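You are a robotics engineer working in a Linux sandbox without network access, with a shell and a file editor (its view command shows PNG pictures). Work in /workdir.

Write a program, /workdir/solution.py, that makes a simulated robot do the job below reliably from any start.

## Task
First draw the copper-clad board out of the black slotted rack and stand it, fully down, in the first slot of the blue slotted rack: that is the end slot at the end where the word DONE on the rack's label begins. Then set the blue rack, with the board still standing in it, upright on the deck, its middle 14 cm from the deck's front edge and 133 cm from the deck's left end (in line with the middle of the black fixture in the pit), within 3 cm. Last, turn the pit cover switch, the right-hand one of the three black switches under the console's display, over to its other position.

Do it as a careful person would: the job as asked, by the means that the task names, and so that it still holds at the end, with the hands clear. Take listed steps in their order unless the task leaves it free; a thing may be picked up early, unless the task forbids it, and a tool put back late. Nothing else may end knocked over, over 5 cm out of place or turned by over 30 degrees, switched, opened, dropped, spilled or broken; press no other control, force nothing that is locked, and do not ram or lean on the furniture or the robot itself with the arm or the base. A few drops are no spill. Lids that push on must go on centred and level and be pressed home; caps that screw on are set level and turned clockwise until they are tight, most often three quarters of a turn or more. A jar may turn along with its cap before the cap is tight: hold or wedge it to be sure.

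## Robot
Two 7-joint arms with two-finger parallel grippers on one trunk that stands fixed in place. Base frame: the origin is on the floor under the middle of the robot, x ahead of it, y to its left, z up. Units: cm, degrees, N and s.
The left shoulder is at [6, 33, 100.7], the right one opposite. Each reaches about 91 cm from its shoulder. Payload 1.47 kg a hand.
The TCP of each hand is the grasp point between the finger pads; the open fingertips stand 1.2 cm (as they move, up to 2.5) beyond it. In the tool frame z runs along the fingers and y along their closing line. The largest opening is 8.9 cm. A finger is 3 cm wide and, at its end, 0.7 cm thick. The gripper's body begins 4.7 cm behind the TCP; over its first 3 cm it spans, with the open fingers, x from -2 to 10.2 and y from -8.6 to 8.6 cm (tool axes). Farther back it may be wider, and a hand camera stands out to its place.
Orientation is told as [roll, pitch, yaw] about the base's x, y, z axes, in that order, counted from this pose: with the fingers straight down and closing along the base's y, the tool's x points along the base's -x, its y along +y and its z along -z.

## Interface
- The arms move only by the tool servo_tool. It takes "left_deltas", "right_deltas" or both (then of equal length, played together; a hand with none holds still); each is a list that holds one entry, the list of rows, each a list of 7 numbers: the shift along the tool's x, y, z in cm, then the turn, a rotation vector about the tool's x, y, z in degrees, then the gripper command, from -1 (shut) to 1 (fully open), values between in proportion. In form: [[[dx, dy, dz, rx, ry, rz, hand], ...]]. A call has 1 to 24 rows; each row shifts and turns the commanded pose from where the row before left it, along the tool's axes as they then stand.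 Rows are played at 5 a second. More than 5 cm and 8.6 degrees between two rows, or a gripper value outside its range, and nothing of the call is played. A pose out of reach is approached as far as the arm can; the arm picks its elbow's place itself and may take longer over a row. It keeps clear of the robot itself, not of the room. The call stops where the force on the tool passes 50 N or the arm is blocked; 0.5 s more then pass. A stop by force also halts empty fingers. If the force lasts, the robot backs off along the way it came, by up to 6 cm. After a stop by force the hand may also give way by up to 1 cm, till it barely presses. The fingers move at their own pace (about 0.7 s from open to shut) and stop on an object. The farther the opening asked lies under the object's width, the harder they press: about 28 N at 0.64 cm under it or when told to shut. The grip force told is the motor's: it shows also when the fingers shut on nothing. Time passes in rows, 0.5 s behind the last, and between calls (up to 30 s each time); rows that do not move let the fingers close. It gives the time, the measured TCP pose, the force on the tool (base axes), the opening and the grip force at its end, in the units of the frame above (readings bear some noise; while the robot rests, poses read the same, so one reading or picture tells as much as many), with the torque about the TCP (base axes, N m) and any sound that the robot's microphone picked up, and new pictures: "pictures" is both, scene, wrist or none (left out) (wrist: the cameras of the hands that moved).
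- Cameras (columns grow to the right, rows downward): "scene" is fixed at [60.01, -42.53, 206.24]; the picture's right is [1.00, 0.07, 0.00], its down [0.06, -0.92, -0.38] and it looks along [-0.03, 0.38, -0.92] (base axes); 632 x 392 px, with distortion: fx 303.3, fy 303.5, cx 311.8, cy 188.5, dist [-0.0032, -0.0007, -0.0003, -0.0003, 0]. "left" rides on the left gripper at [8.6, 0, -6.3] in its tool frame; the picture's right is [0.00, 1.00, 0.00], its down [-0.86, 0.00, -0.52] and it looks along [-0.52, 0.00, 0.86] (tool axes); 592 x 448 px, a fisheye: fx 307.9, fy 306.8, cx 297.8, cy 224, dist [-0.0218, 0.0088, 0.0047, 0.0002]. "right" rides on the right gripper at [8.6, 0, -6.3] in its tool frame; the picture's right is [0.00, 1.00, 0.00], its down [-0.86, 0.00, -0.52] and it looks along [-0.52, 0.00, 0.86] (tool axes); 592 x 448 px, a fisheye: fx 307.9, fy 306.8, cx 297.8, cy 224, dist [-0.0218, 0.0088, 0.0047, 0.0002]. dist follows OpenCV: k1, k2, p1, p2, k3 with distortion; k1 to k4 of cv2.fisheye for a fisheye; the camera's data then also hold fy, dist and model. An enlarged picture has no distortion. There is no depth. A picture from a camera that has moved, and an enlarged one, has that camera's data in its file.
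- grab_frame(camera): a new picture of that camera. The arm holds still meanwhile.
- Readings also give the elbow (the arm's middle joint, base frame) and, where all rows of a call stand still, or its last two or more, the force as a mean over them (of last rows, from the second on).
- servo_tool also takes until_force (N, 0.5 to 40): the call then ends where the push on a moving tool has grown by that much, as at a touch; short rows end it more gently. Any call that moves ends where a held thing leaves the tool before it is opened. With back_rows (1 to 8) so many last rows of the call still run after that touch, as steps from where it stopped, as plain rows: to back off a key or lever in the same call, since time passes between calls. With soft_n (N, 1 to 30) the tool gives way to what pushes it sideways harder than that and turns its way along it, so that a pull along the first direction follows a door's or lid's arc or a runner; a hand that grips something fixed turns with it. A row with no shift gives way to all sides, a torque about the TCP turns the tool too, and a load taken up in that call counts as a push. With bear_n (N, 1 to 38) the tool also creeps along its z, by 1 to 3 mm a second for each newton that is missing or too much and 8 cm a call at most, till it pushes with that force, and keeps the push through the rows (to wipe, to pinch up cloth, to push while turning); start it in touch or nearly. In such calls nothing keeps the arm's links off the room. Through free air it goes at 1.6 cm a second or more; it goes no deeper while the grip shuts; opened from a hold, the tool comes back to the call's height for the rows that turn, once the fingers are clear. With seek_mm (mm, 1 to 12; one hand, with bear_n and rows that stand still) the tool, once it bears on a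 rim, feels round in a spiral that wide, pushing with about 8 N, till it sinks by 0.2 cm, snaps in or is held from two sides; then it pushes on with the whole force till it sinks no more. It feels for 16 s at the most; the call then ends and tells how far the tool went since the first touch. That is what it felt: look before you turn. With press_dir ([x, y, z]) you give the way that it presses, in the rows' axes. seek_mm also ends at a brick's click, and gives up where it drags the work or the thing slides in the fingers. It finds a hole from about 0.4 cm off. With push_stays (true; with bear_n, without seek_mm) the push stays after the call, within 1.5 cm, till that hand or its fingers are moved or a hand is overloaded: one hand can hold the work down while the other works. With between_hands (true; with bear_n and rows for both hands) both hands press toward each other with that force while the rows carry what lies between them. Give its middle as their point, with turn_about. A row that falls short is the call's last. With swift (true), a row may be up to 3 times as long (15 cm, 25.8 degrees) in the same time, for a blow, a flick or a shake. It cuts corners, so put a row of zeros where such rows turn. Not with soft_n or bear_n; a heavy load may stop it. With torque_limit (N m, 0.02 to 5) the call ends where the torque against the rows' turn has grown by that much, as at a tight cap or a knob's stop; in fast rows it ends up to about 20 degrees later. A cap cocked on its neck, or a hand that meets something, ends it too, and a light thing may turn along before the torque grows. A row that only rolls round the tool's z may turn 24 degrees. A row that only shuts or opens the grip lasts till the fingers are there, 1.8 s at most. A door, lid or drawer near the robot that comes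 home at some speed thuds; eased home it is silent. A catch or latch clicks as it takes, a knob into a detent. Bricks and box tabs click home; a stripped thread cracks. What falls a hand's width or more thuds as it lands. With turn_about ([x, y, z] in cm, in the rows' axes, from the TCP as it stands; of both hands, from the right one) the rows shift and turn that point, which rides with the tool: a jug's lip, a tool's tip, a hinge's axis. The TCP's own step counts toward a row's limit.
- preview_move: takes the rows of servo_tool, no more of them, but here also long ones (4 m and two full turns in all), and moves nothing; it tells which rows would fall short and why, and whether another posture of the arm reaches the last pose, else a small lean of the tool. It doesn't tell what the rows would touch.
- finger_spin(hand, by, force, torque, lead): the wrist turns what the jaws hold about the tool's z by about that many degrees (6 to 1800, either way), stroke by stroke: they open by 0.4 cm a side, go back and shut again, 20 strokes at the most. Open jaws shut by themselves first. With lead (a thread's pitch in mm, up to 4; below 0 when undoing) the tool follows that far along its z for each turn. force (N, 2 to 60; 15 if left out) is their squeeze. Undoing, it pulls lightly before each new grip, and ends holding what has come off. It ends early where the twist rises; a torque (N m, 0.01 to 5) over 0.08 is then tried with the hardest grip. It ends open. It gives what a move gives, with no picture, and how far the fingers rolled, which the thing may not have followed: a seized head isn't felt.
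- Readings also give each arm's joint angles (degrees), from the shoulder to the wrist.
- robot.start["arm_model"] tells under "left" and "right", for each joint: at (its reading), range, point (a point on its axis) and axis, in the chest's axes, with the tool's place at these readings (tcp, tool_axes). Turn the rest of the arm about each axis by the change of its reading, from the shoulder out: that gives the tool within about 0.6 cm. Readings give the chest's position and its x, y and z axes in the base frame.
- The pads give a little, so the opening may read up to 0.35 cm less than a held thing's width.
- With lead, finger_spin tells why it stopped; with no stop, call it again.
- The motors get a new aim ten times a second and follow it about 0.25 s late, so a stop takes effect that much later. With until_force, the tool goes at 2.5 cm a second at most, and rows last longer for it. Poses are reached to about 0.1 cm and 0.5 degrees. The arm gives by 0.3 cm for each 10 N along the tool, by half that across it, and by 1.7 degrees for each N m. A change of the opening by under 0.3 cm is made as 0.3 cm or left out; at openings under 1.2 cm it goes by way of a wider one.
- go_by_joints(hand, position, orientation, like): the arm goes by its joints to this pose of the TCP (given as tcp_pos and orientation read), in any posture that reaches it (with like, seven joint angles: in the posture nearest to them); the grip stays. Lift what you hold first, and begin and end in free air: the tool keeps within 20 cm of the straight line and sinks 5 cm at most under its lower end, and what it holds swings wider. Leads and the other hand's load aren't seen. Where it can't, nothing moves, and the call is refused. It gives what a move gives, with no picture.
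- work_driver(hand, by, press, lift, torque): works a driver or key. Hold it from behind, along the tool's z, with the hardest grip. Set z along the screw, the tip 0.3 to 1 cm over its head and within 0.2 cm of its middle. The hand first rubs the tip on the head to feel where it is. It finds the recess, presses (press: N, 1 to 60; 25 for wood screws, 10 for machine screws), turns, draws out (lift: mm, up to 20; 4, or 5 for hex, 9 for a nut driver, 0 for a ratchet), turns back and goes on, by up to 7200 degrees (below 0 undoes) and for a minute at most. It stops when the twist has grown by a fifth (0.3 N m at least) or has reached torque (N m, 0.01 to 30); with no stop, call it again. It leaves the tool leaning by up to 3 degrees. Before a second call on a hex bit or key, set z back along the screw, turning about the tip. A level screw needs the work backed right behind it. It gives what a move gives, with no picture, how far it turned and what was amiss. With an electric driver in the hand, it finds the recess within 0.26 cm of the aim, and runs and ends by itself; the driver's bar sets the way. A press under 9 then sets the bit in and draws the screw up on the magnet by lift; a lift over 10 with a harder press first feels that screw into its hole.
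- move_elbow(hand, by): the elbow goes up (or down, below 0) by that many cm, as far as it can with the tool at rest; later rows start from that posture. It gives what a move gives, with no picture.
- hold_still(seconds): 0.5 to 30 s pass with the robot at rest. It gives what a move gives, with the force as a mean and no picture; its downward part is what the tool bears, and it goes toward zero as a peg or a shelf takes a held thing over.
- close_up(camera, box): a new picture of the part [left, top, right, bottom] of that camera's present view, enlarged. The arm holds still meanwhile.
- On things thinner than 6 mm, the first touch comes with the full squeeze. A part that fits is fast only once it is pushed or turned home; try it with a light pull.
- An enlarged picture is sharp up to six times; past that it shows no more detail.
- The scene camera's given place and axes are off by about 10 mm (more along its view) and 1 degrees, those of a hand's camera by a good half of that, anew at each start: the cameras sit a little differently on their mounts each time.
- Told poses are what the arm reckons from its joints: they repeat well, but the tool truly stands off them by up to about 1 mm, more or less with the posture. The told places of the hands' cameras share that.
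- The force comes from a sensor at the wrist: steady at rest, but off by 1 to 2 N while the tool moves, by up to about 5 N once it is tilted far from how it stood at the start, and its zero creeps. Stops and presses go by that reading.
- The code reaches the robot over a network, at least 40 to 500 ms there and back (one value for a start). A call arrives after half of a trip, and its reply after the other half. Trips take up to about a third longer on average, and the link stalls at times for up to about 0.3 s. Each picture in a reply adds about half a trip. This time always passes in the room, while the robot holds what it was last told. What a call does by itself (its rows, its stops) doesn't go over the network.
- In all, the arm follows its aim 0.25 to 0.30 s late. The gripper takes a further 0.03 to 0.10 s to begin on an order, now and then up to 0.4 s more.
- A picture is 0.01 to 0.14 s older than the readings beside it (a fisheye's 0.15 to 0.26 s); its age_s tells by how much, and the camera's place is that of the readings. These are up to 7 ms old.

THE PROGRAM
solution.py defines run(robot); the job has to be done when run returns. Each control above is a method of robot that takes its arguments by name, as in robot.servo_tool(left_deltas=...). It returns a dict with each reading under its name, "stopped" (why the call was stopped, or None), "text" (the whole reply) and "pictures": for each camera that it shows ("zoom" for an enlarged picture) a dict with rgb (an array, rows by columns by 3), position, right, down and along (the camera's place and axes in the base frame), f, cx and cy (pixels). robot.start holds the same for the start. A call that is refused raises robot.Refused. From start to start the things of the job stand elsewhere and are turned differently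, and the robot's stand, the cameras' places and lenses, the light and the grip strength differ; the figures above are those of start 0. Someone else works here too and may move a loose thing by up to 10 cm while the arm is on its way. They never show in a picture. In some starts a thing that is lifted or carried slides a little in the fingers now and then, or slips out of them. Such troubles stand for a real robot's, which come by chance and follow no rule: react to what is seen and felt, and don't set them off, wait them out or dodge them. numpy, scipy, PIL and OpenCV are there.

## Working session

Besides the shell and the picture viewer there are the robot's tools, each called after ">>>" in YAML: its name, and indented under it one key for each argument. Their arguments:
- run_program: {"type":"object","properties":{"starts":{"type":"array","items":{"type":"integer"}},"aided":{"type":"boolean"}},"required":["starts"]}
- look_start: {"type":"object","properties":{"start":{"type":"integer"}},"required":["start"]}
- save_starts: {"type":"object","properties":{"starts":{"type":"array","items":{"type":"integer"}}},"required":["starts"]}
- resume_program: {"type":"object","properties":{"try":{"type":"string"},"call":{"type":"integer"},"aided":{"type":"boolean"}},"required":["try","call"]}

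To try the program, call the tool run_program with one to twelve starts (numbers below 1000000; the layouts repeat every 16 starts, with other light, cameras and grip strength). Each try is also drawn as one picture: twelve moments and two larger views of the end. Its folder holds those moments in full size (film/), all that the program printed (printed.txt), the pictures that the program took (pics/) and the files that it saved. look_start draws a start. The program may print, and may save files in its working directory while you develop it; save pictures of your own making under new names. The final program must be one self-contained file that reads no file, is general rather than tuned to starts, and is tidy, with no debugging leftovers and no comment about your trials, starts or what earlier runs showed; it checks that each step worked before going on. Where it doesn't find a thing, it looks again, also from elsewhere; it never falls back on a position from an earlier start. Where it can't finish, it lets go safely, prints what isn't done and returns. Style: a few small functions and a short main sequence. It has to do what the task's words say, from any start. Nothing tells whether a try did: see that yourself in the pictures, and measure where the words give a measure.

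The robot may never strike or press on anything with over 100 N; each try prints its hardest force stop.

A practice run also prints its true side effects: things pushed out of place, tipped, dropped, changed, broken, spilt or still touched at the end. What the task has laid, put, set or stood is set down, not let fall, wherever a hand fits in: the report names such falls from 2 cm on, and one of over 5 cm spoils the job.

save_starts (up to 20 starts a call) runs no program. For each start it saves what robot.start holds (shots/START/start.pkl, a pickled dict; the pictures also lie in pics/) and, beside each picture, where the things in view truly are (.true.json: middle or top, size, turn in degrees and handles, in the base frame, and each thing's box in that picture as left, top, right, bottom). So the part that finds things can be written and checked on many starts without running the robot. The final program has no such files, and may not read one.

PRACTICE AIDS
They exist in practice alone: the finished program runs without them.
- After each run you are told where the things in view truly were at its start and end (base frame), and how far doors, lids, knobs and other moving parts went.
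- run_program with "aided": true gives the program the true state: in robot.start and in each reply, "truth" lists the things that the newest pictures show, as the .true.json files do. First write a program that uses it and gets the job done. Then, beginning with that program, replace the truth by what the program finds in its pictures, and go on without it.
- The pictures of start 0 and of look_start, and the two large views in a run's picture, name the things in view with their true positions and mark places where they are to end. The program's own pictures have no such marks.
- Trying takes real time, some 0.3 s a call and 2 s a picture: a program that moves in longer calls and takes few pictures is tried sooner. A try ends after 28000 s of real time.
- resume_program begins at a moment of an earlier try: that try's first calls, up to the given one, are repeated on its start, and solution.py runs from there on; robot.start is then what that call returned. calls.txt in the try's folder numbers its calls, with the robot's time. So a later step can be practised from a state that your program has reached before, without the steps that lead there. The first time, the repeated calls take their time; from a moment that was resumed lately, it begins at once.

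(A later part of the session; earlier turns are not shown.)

View /tmp/m0.png

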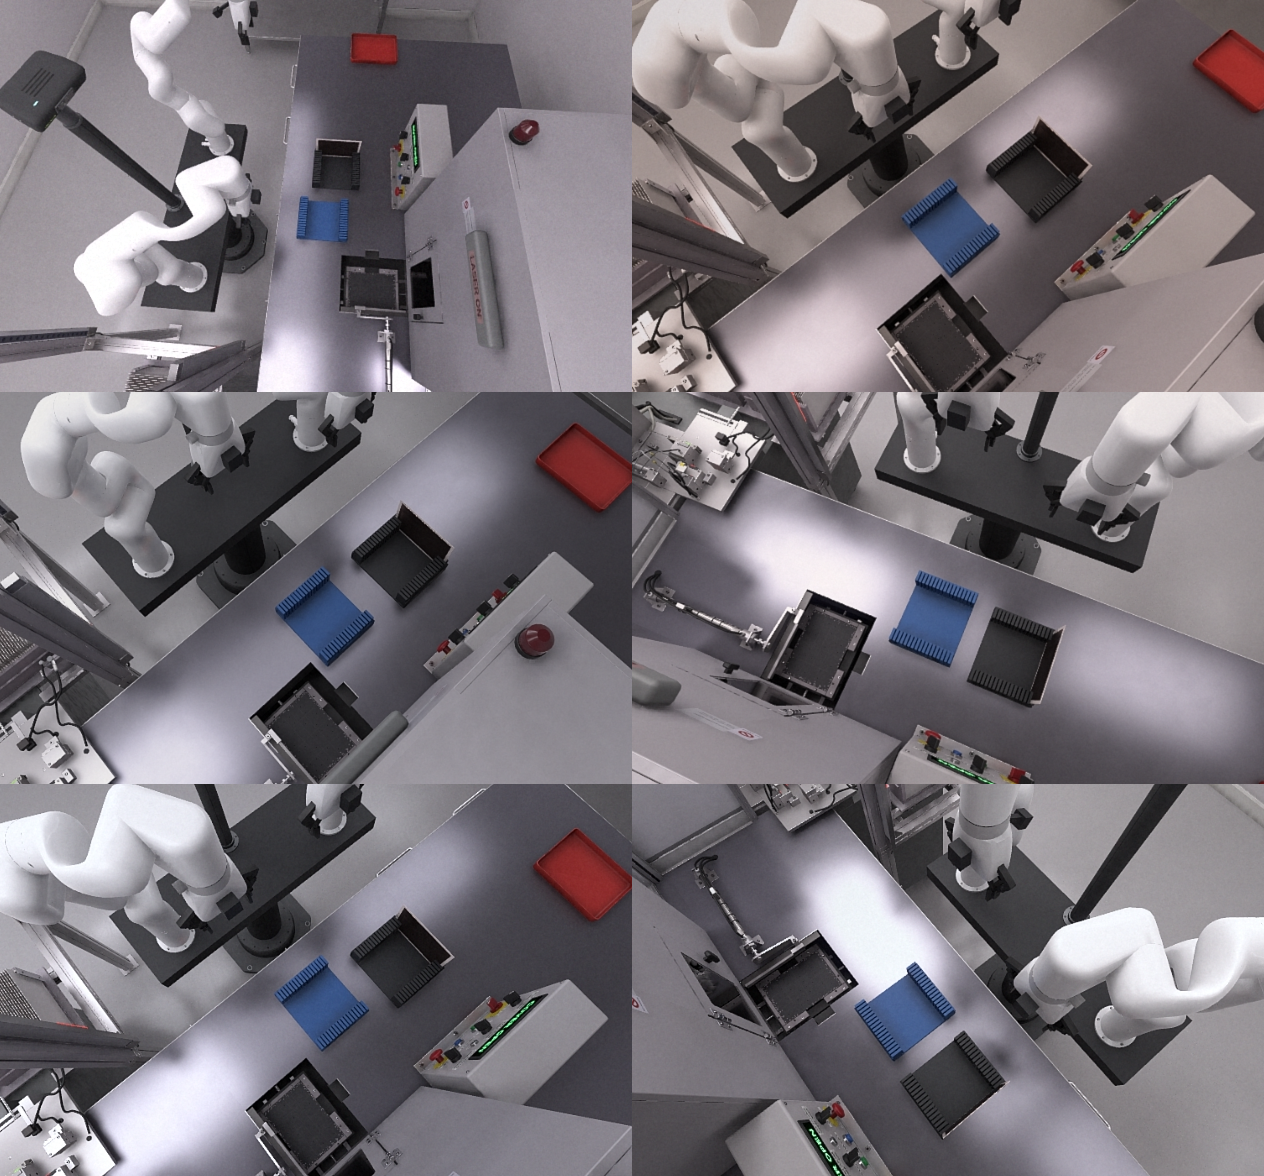

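```bash
cd /workdir; python3 -c "
import cv2,numpy as np
a=[cv2.imread(f'/workdir/shots/{s}/pics/000_{c}.png') for s in (1,5,11) for c in ('left','right')]
a=[x[::-1,::-1] for x in a]
cv2.imwrite(f'/tmp/w.png',np.vstack([np.hstack(a[i:i+2]) for i in (0,2,4)]))
"
```

```text
(no output)
```

View /tmp/w.png

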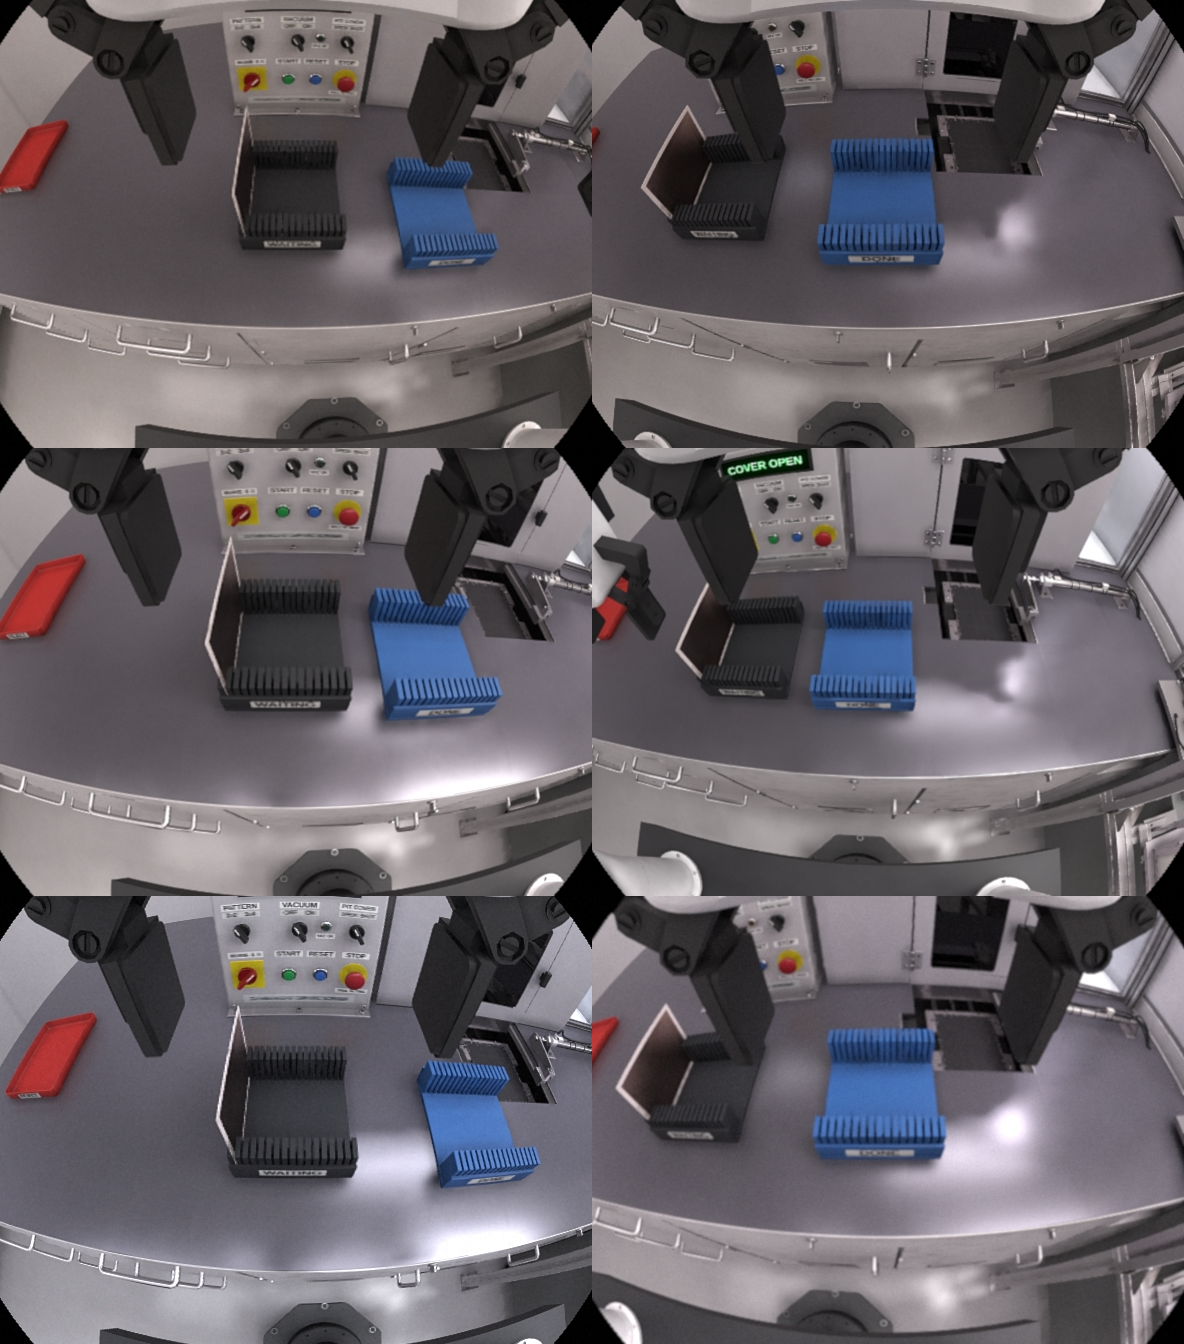

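View /tmp/m1.png

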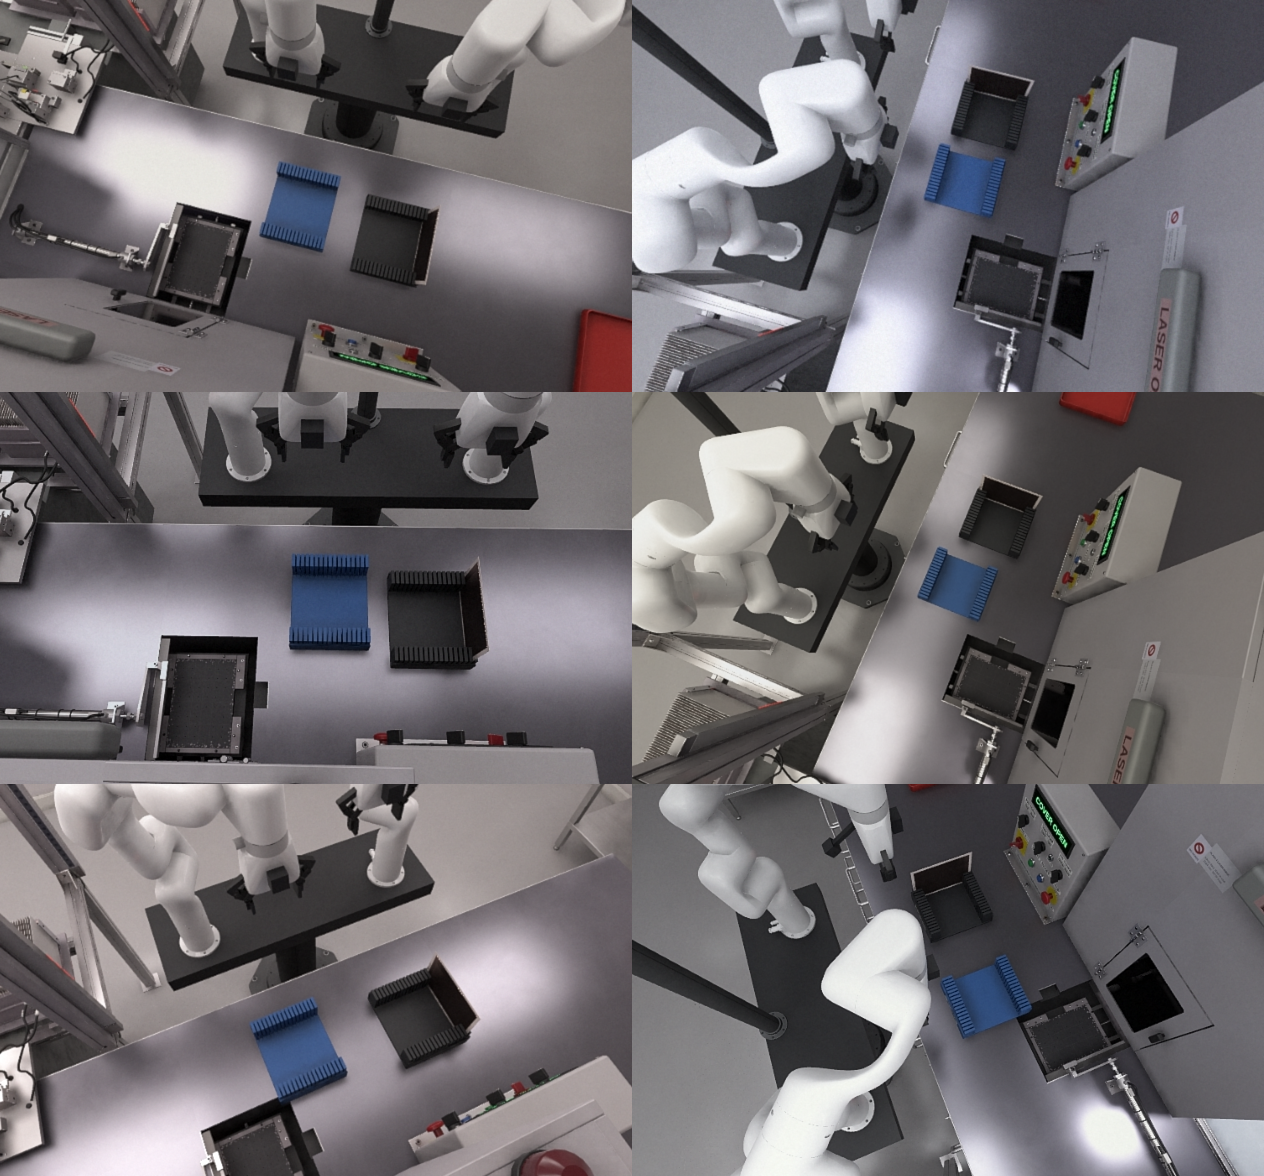

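```bash
mkdir -p /workdir/dev; cd /workdir; cat > dev/base.py <<'EOF'
import pickle
import numpy as np
from scipy.spatial.transform import Rotation as Rot

DOWN = np.diag([-1.0, 1.0, -1.0])

def ori(r=0, p=0, y=0):
    return Rot.from_euler("xyz", [r, p, y], degrees=True).as_matrix() @ DOWN

LOG = []
class Arm:
    def __init__(self, robot, side):
        self.robot, self.side, self.last, self.grip = robot, side, robot.start, 1.0
    def read(self, k): return np.array(self.last[f"{self.side}_{k}"], float)
    @property
    def pos(self): return self.read("tcp_pos")
    @property
    def R(self): return ori(*self.read("orientation"))
    def rows(self, rows, **kw):
        self.last = self.robot.servo_tool(**{f"{self.side}_deltas": [[list(map(float, r)) for r in rows]]}, **kw)
        return self.last["stopped"]
    def show(self, tag=""):
        print(tag, self.last["time"], self.pos, self.read("orientation"), "F", self.read("ft_force"), "T", self.read("torque"), "w", self.read("width"), self.read("grip_force"), "q", self.read("joint angles"), self.last["stopped"])
    def move(self, pos=None, R=None, step=3.0, turn=7.0, **kw):
        p0, R0 = self.pos, self.R
        pos = p0 if pos is None else np.array(pos, float)
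        R = R0 if R is None else R
        rv = Rot.from_matrix(R0.T @ R).as_rotvec(degrees=True)
        n = int(max(1, np.ceil(np.linalg.norm(pos - p0) / step), np.ceil(np.linalg.norm(rv) / turn)))
        rows = []
        for i in range(n):
            Ri = R0 @ Rot.from_rotvec(rv * i / n, degrees=True).as_matrix()
            rows.append([*(Ri.T @ (pos - p0) / n), *(rv / n), self.grip])
        for i in range(0, n, 24):
            s = self.rows(rows[i:i + 24], **kw)
            if s: return s
    def set_grip(self, g, n=1):
        self.grip = g
        return self.rows([[0] * 6 + [g]] * n)
    def snap(self, tag, box=None):
        r = self.robot.grab_frame(camera=self.side) if box is None else self.robot.close_up(camera=self.side, box=box)
        pic = r["pictures"][self.side if box is None else "zoom"]
        LOG.append(dict(tag=tag, pic=pic, pos=self.pos, R=self.R, truth=r.get("truth"), box=box))
        return r

def truth(reply):
    return {t["name"]: t for t in reply["truth"]}
def dump():
    pickle.dump(LOG, open("log.pkl", "wb"))
EOF
cat > dev/e1.py <<'EOF'

def run(robot):
    print(robot.start["truth"])
    T = truth(robot.start)
    L, R = Arm(robot, "left"), Arm(robot, "right")
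    rack = np.array(T["done rack"]["centre"]); board = np.array(T["copper-clad board"]["centre"]); sw = np.array(T["first cover switch"]["pivot"])
    R.move([35, -40, 122], ori()); R.show("R")
    L.move(rack + [0, 0, 25], ori()); L.show()
    r = L.snap("rack25"); print(r["text"], list(r.keys()))
    r = L.snap("rack25z", [200, 80, 400, 280]); print(r["text"], {k: (v if k != "rgb" else v.shape) for k, v in r["pictures"]["zoom"].items()})
    L.move(rack + [-6, 5, 8], ori()); L.show()
    L.snap("rack8")
    L.snap("rack8z", [250, 100, 450, 300])
    L.move(rack + [0, 5, 8], ori()); L.show()
    L.snap("rack8b")
    L.snap("rack8bz", [250, 0, 450, 150])
    L.snap("rack8bz2", [250, 300, 400, 440])
    L.move(rack + [0, 8, 20], ori()); L.show()
    L.move(rack + [0, 8, 20], ori(0, 0, -90)); L.show()
    L.move(rack + [-5, 10, 8], ori(0, 0, -90)); L.show()
    L.snap("side")
    L.snap("sidez", [140, 130, 340, 330])
    L.move(rack + [0, 8, 25], ori(0, 0, -90)); L.show()
    L.move(rack + [0, 8, 25], ori(0, 0, 0)); L.show()
    L.move(sw + [-22, 0, 10], ori(0, -50, 0)); L.show()
    L.snap("console")
    L.snap("consolez", [220, 100, 380, 260])
    L.move(board + [0, 0, 20], ori()); L.show()
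    L.snap("board20")
    L.set_grip(-0.3)
    L.move(board + [0, 0, 5], ori(), step=2); L.show()
    L.snap("board5")
    L.set_grip(-1); L.show()
    print(L.last["text"])
    L.snap("grip")
    L.move(board + [0, 0, 12], ori(), step=0.5); L.show()
    L.snap("lifted")
    L.last = robot.hold_still(seconds=1); L.show()
    slot = np.array(T["first slot of the done rack"]["top"])
    L.move([slot[0], slot[1], board[2] + 11.5], ori(), step=1.5); L.show()
    L.snap("over")
    L.snap("overz", [220, 0, 380, 160])
    L.snap("overz2", [220, 180, 380, 340])
    L.move([slot[0], slot[1], board[2] + 4.5], ori(), step=0.3, until_force=4); L.show()
    print(L.last["text"])
    L.snap("in")
    dump()
EOF
cat dev/base.py dev/e1.py > solution.py
```

```text
(no output)
```

>>> run_program:
  starts: [1]
  aided: true

```text
start 1: the program ran to its end; ended at 51 s after 37 calls; force stops 0; side effects: board is still touched; picture: runs/002_start1/film.png
truly, at the start (base frame, cm): copper-clad board middle [60.0, 23.6, 93.7], turned -90.0 degrees; first slot of the done rack top [56.2, -3.9, 86.7], turned -90.0 degrees; done rack middle [56.2, -11.4, 89.0], turned -90.0 degrees; front deck top [50.0, -30.0, 86.0], turned -90.0 degrees; first cover switch middle [85.7, 5.0, 105.0], turned to 0.0 degrees (shut 0.0, open 60.0); first supply cupboard latch middle [39.3, -5.0, 79.1], turned to 0.0 degrees (shut 0.0, open 90.0); waiting rack middle [60.0, 16.0, 89.0], turned -90.0 degrees
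truly, at the end (base frame, cm): copper-clad board middle [56.3, -4.0, 98.9], turned -90.0 degrees; first slot of the done rack top [56.2, -3.9, 86.7], turned -90.0 degrees; done rack middle [56.2, -11.4, 89.0], turned -90.0 degrees; front deck top [50.0, -30.0, 86.0], turned -90.0 degrees; first cover switch middle [85.7, 5.0, 105.0], turned to 0.0 degrees (shut 0.0, open 60.0); waiting rack middle [60.0, 16.0, 89.0], turned -90.0 degrees; first supply cupboard latch middle [39.3, -5.0, 79.1], turned to 0.0 degrees (shut 0.0, open 90.0); first stop button middle [85.0, 4.5, 95.2], slid to 0.0 (shut 0.0, open 0.5); first reset button middle [86.2, 11.0, 95.2], slid to -0.0 (shut 0.0, open 0.4); first vacuum switch middle [85.7, 15.0, 105.0], turned to 0.0 degrees (shut 0.0, open 60.0); first start button middle [86.2, 17.0, 95.2], slid to -0.0 (shut 0.0, open 0.4); first pattern switch middle [85.7, 25.0, 105.0], turned to 0.0 degrees (shut 0.0, open 60.0); first mains switch middle [85.7, 25.0, 95.2], turned to 90.0 degrees (shut 0.0, open 90.0); first filter cupboard latch middle [39.3, -40.5, 79.1], turned to 0.0 degrees (shut 0.0, open 90.0); first hood door middle [90.0, -32.6, 105.5], turned to 0.0 degrees (shut 0.0, open 110.0); first chuck fixture middle [77.2, -33.3, 77.8], slid to 0.0 (shut 0.0, open 32.3)
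truly, parts that move: first cover switch turns from 0 (shut) to 60 (open) degrees: 0 at the start, 0 to 0 on the way, 0 at the end; first supply cupboard latch turns from 0 (shut) to 90 (open) degrees: 0 at the start, 0 to 0 on the way, 0 at the end; first filter cupboard latch turns from 0 (shut) to 90 (open) degrees: 0 at the start, 0 to 0 on the way, 0 at the end; first stop button slides from 0 (shut) to 5 (open) mm: 0 at the start, 0 to 0 on the way, 0 at the end; first vacuum switch turns from 0 (shut) to 60 (open) degrees: 0 at the start, 0 to 0 on the way, 0 at the end; first reset button slides from 0 (shut) to 4 (open) mm: -0 at the start, -0 to -0 on the way, -0 at the end; first chuck fixture slides from 0 (shut) to 323 (open) mm: 0 at the start, 0 to 0 on the way, 0 at the end; first start button slides from 0 (shut) to 4 (open) mm: -0 at the start, -0 to -0 on the way, -0 at the end
  121.2 -127.8] None
time: 36.2
left_tcp_pos: [60.0, 23.54, 98.71]
left_orientation: [0.0, 0.1, 0.0]
left_ft_force: [0.3, -0.5, 0.1]
left_mean force: [0.05, -0.38, 0.0]
left_torque: [0.0, 0.03, -0.01]
left_width: 0.12
left_grip_force: 17.8
left_joint angles: [-38.9, 86.4, 121.1, 89.0, -86.3, 121.2, -127.8]
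left_elbow: [31.5, 47.7, 105.29]
right_tcp_pos: [35.01, -39.99, 122.05]
right_orientation: [0.0, 0.1, 0.0]
right_ft_force: [0.2, 0.0, -0.1]
right_mean force: [0.14, -0.12, -0.21]
right_torque: [0.0, 0.03, 0.01]
right_width: 8.88
right_grip_force: 0.0
right_joint angles: [51.8, -37.9, -34.0, 97.7, -22.0, 113.5, -165.4]
right_elbow: [-0.7, -46.3, 126.49]
left joints allow a turn about the tool's z of: [40.0, -300.0]
chest position: [-0.01, -0.0, 100.69]
chest axes: [[1.0, 0.0, 0.0], [0.0, 1.0, 0.0], [0.0, 0.0, 1.0]]
 40.3 [ 60.02  23.59 105.65] [-0.2 -0.2  0. ] F [ 0.  -0.1 -1.5] T [ 0.01 -0.01 -0.01] w 0.12 17.8 q [ -34.9   78.   124.1   78.8  -83.1  125.1 -130.2] None
 42.5 [ 60.02  23.6  105.69] [-0.2 -0.2  0. ] F [ 0.  -0.1 -1.3] T [ 0.01 -0.02 -0.01] w 0.12 18.5 q [ -34.9   77.9  124.1   78.7  -83.1  125.1 -130.2] None
 47.2 [ 56.3   -3.95 105.18] [ 0.  -0.1  0.2] F [ 0.1 -0.2 -1.1] T [ 0.03  0.   -0.01] w 0.12 18.2 q [   5.7   70.   112.5   52.   -87.   119.5 -117.3] None
 50.7 [ 56.29  -4.01 103.93] [-0.1  0.   0.1] F [0.3 0.  0. ] T [0.   0.06 0.  ] w 0.12 17.7 q [   4.1   71.4  112.    55.   -86.2  118.2 -116.2] stopped in row 7 (left hand): the force on the tool changed by as much as was asked; the commanded pose now lies on the row's line, as far along as the tool got
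time: 50.7
left_tcp_pos: [56.29, -4.01, 103.93]
left_orientation: [-0.1, 0.0, 0.1]
left_ft_force: [0.3, 0.0, 0.0]
left_torque: [0.0, 0.06, 0.0]
left_width: 0.12
left_grip_force: 17.7
left_joint angles: [4.1, 71.4, 112.0, 55.0, -86.2, 118.2, -116.2]
left_elbow: [32.7, 26.21, 111.9]
right_tcp_pos: [35.01, -39.99, 122.04]
right_orientation: [0.0, 0.1, 0.0]
right_ft_force: [0.0, -0.3, 0.1]
right_torque: [0.04, -0.01, 0.0]
right_width: 8.88
right_grip_force: 0.0
right_joint angles: [51.8, -37.9, -34.0, 97.7, -22.0, 113.5, -165.4]
right_elbow: [-0.72, -46.31, 126.49]
left joints allow a turn about the tool's z of: [50.0, -290.0]
chest position: [-0.01, -0.0, 100.69]
chest axes: [[1.0, 0.0, 0.0], [0.0, 1.0, 0.0], [0.0, 0.0, 1.0]]
stopped in row 7 (left hand): the force on the tool changed by as much as was asked; the commanded pose now lies on the row's line, as far along as the tool got
```

```bash
cd /workdir; ls runs/002_start1 runs/002_start1/pics; cat runs/002_start1/calls.txt | head -50; grep -v "^right_\|^left_\|^chest" runs/002_start1/printed.txt | cut -c1-700 | head -40
cat > dev/mont.py <<'EOF'
import pickle,sys,cv2,numpy as np
def mont(ims, cols=2, W=640, H=480, labels=None):
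    out=[]
    for i,im in enumerate(ims):
        s=min(W/im.shape[1],H/im.shape[0])
        im=cv2.resize(np.ascontiguousarray(im),None,fx=s,fy=s,interpolation=cv2.INTER_AREA if s<1 else cv2.INTER_CUBIC)[:H,:W]
        c=np.zeros((H,W,3),np.uint8); c[:im.shape[0],:im.shape[1]]=im
        if labels: cv2.putText(c,str(labels[i]),(5,18),0,0.6,(255,255,0),2)
        out.append(c)
    while len(out)%cols: out.append(np.zeros((H,W,3),np.uint8))
    return np.vstack([np.hstack(out[i:i+cols]) for i in range(0,len(out),cols)])
if __name__=="__main__":
    L=pickle.load(open(sys.argv[1]+'/log.pkl','rb'))
    sel=[l for l in L if l['tag'] in sys.argv[3:]]
    cv2.imwrite(sys.argv[2],mont([l['pic']['rgb'][::-1,::-1] for l in sel],labels=[l['tag'] for l in sel])[...,::-1])
EOF
python3 dev/mont.py runs/002_start1 /tmp/a.png rack25 rack25z rack8 rack8z side sidez
python3 dev/mont.py runs/002_start1 /tmp/b.png console consolez board20 board5 grip lifted
python3 dev/mont.py runs/002_start1 /tmp/c.png over overz overz2 in rack8b rack8bz
```

```text
runs/002_start1:
calls.txt
film
film.png
log.pkl
pics
printed.txt
solution.py

runs/002_start1/pics:
000_left.json
000_left.png
000_right.json
000_right.png
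000_scene.json
000_scene.png
004_left.json
004_left.png
005_zoom.json
005_zoom.png
007_left.json
007_left.png
008_zoom.json
008_zoom.png
011_left.json
011_left.png
012_zoom.json
012_zoom.png
013_zoom.json
013_zoom.png
018_left.json
018_left.png
019_zoom.json
019_zoom.png
024_left.json
024_left.png
025_zoom.json
025_zoom.png
028_left.json
028_left.png
031_left.json
031_left.png
034_left.json
034_left.png
036_left.json
036_left.png
040_left.json
040_left.png
041_zoom.json
041_zoom.png
043_zoom.json
043_zoom.png
045_left.json
045_left.png
1 2.8 s servo_tool
2 5.5 s servo_tool
3 5.8 s grab_frame
4 6.2 s close_up
5 8.8 s servo_tool
6 9.0 s grab_frame
7 9.5 s close_up
8 11.0 s servo_tool
9 11.3 s grab_frame
10 11.8 s close_up
11 12.2 s close_up
12 14.2 s servo_tool
13 17.8 s servo_tool
14 19.0 s servo_tool
15 19.3 s grab_frame
16 19.7 s close_up
17 21.7 s servo_tool
18 24.0 s servo_tool
19 26.4 s servo_tool
20 26.8 s grab_frame
21 27.2 s close_up
22 29.9 s servo_tool
23 30.2 s grab_frame
24 31.8 s servo_tool
25 34.3 s servo_tool
26 34.6 s grab_frame
27 36.2 s servo_tool
28 36.5 s grab_frame
29 40.3 s servo_tool
30 40.6 s grab_frame
31 42.5 s hold_still
32 47.2 s servo_tool
33 47.5 s grab_frame
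34 47.9 s close_up
35 48.4 s close_up
36 50.7 s servo_tool
37 51.0 s grab_frame
[{'name': 'copper-clad board', 'centre': [60.0, 23.6, 93.7], 'size': [13.8, 19.0, 0.1], 'yaw': -90.0, 'tilt': 89, 'foot_top_z': [86.8, 100.6]}, {'name': 'first slot of the done rack', 'top': [56.2, -3.9, 86.7], 'size': [0.3, 19.6], 'yaw': -90.0}, {'name': 'done rack', 'centre': [56.2, -11.4, 89.0], 'size': [17.0, 20.6, 6.0], 'yaw': -90.0, 'tilt': 0, 'foot_top_z': [86.0, 92.0]}, {'name': 'front deck', 'top': [50.0, -30.0, 86.0], 'size': [48.0, 22.0], 'yaw': -90.0}, {'name': 'first cover switch', 'centre': [85.7, 5.0, 105.0], 'handles': [[85.0, 5.0, 105.0]], 'moves': 'turns', 'axis': [1.0, 0.0, 0.0], 'pivot': [87.0, 5.0, 105.0], 'now': 0.0, 'shut_open': [0.0, 60.0]}, {'name': 'first supply cup
R 2.8 [ 35.02 -39.94 122.06] [0.1 0.1 0. ] F [ 0.1  0.  -0.1] T [-0.01  0.02  0.01] w 8.88 0.0 q [  51.9  -37.9  -34.1   97.6  -21.9  113.5 -165.4] None
 5.5 [ 50.57  -3.88 117.12] [-0.2  0.  -0.1] F [ 0.3 -0.1 -0.1] T [0.01 0.03 0.  ] w 8.88 0.0 q [  45.    42.2  -24.3   21.1   18.5  118.  -144.6] None
taken ['stopped', 'text', 'taken', 'truth', 'pictures']
2.61 times; it has an f, cx and cy of its own {'position': array([ 41.93,  -3.88, 123.36]), 'right': array([-6.0e-04,  1.0e+00, -4.5e-03]), 'down': array([0.8564, 0.0028, 0.5163]), 'along': array([ 0.5163, -0.0036, -0.8564]), 'f': 804.1, 'cx': 288.6, 'cy': 432.6, 'age_s': 0.2, 'rgb': (592, 592, 3)}
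 8.8 [50.26 -6.28 97.  ] [0.2 0.  0. ] F [ 0.4 -0.6  0.1] T [ 0.07  0.05 -0.01] w 8.88 0.1 q [  56.4   25.   -18.8   84.6    8.    71.8 -143.3] None
 11.0 [56.15 -6.41 96.96] [0.3 0.  0. ] F [ 0.1 -0.4  0. ] T [ 0.05  0.   -0.01] w 8.88 0.1 q [  50.9   36.5  -20.    67.3   11.8   78.3 -147.9] None
 14.2 [ 56.22  -3.32 108.97] [-0.3  0.   0.1] F [-0.2  0.4 -0.2] T [-0.07 -0.04 -0.01] w 8.88 0.0 q [  44.7   36.6  -18.3   46.6   11.2   98.  -148.6] None
 17.8 [ 56.06  -3.37 109.  ] [ -0.2  -0.1 -53.4] F [ 0.  -0.1 -0.1] T [ 0.02 -0.01  0.  ] w 8.88 0.0 q [  11.2   65.5  113.5   41.5  -89.6  123.4 -175.4] None
 19.0 [ 55.33  -2.95 106.9 ] [ -0.2  -0.1 -59.3] F [0.3 0.1 0. ] T [ 0.    0.05 -0.01] w 8.88 0.0 q [   6.    72.7  121.8   53.8  -93.8  125.5 -175.6] None
 21.7 [ 55.38  -2.9  106.93] [ -0.2  -0.1 -59.3] F [-0.1 -0.2  0.1] T [ 0.02 -0.03  0.  ] w 8.88 0.0 q [   6.    72.6  121.7   53.7  -93.7  125.5 -175.8] None
 24.0 [ 55.82  -3.1  111.89] [ -0.4  -0.2 -17.8] F [-0.1 -0.1  0.1] T [ 0.01 -0.03  0.  ] w 8.88 0.0 q [  20.8   60.4  112.8   25.8  -96.1  125.8 -147.1] None
 26.4 [ 65.05   4.95 115.  ] [ -0.2 -49.9  -0.1] F [ 0.2 -0.7  0.3] T [0.08 0.01 0.1 ] w 8.88 0.0 q [ -26.7   70.5  116.7   97.3 -114.8   96.7 -113.3] None
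 29.9 [ 59.97  23.67 113.83] [ 0.4 -0.1  0. ] F [-0.1 -0.1  0. ] T [ 0.01 -0.02 -0.01] w 8.88 0.0 q [ -26.9   65.4  123.9   59.9  -82.6  130.5 -136.9] None
 34.3 [59.99 23.54 98.66] [0.1 0.1 0. ] F [-0.1 -0.3 -0.1] T [ 0.04 -0.02 -0.01] w 3.12 0.1 q [ -38.9   86.4  121.1   89.   -86.3  121.2 -127.8] None
 36.2 [60.   23.54 98.71] [0.  0.1 0. ] F [ 0.3 -0.5  0.1] T [ 0.    0.03 -0.01] w 0.12 17.8 q [ -38.9   86.4  121.1   89.   -86.3  121.2 -127.8] None
time: 36.2
left joints allow a turn about the tool's z of: [40.0, -300.0]
 40.3 [ 60.02  23.59 105.65] [-0.2 -0.2  0. ] F [ 0.  -0.1 -1.5] T [ 0.01 -0.01 -0.01] w 0.12 17.8 q [ -34.9   78.   124.1   78.8  -83.1  125.1 -130.2] None
 42.5 [ 60.02  23.6  105.69] [-0.2 -0.2  0. ] F [ 0.  -0.1 -1.3] T [ 0.01 -0.02 -0.01] w 0.12 18.5 q [ -34.9   77.9  124.1   78.7  -83.1  125.1 -130.2] None
 47.2 [ 56.3   -3.95 105.18] [ 0.  -0.1  0.2] F [ 0.1 -0.2 -1.1] T [ 0.03  0.   -0.01] w 0.12 18.2 q [   5.7   70.   112.5   52.   -87.   119.5 -117.3] None
 50.7 [ 56.29  -4.01 103.93] [-0.1  0.   0.1] F [0.3 0.  0. ] T [0.   0.06 0.  ] w 0.12 17.7 q [   4.1   71.4  112.    55.   -86.2  118.2 -116.2] stopped in row 7 (left hand): the force on the tool changed by as much as was asked; the commanded pose now lies on the row's line, as far along as the tool got
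time: 50.7
left joints allow a turn about the tool's z of: [50.0, -290.0]
stopped in row 7 (left hand): the force on the tool changed by as much as was asked; the commanded pose now lies on the row's line, as far along as the tool got
```

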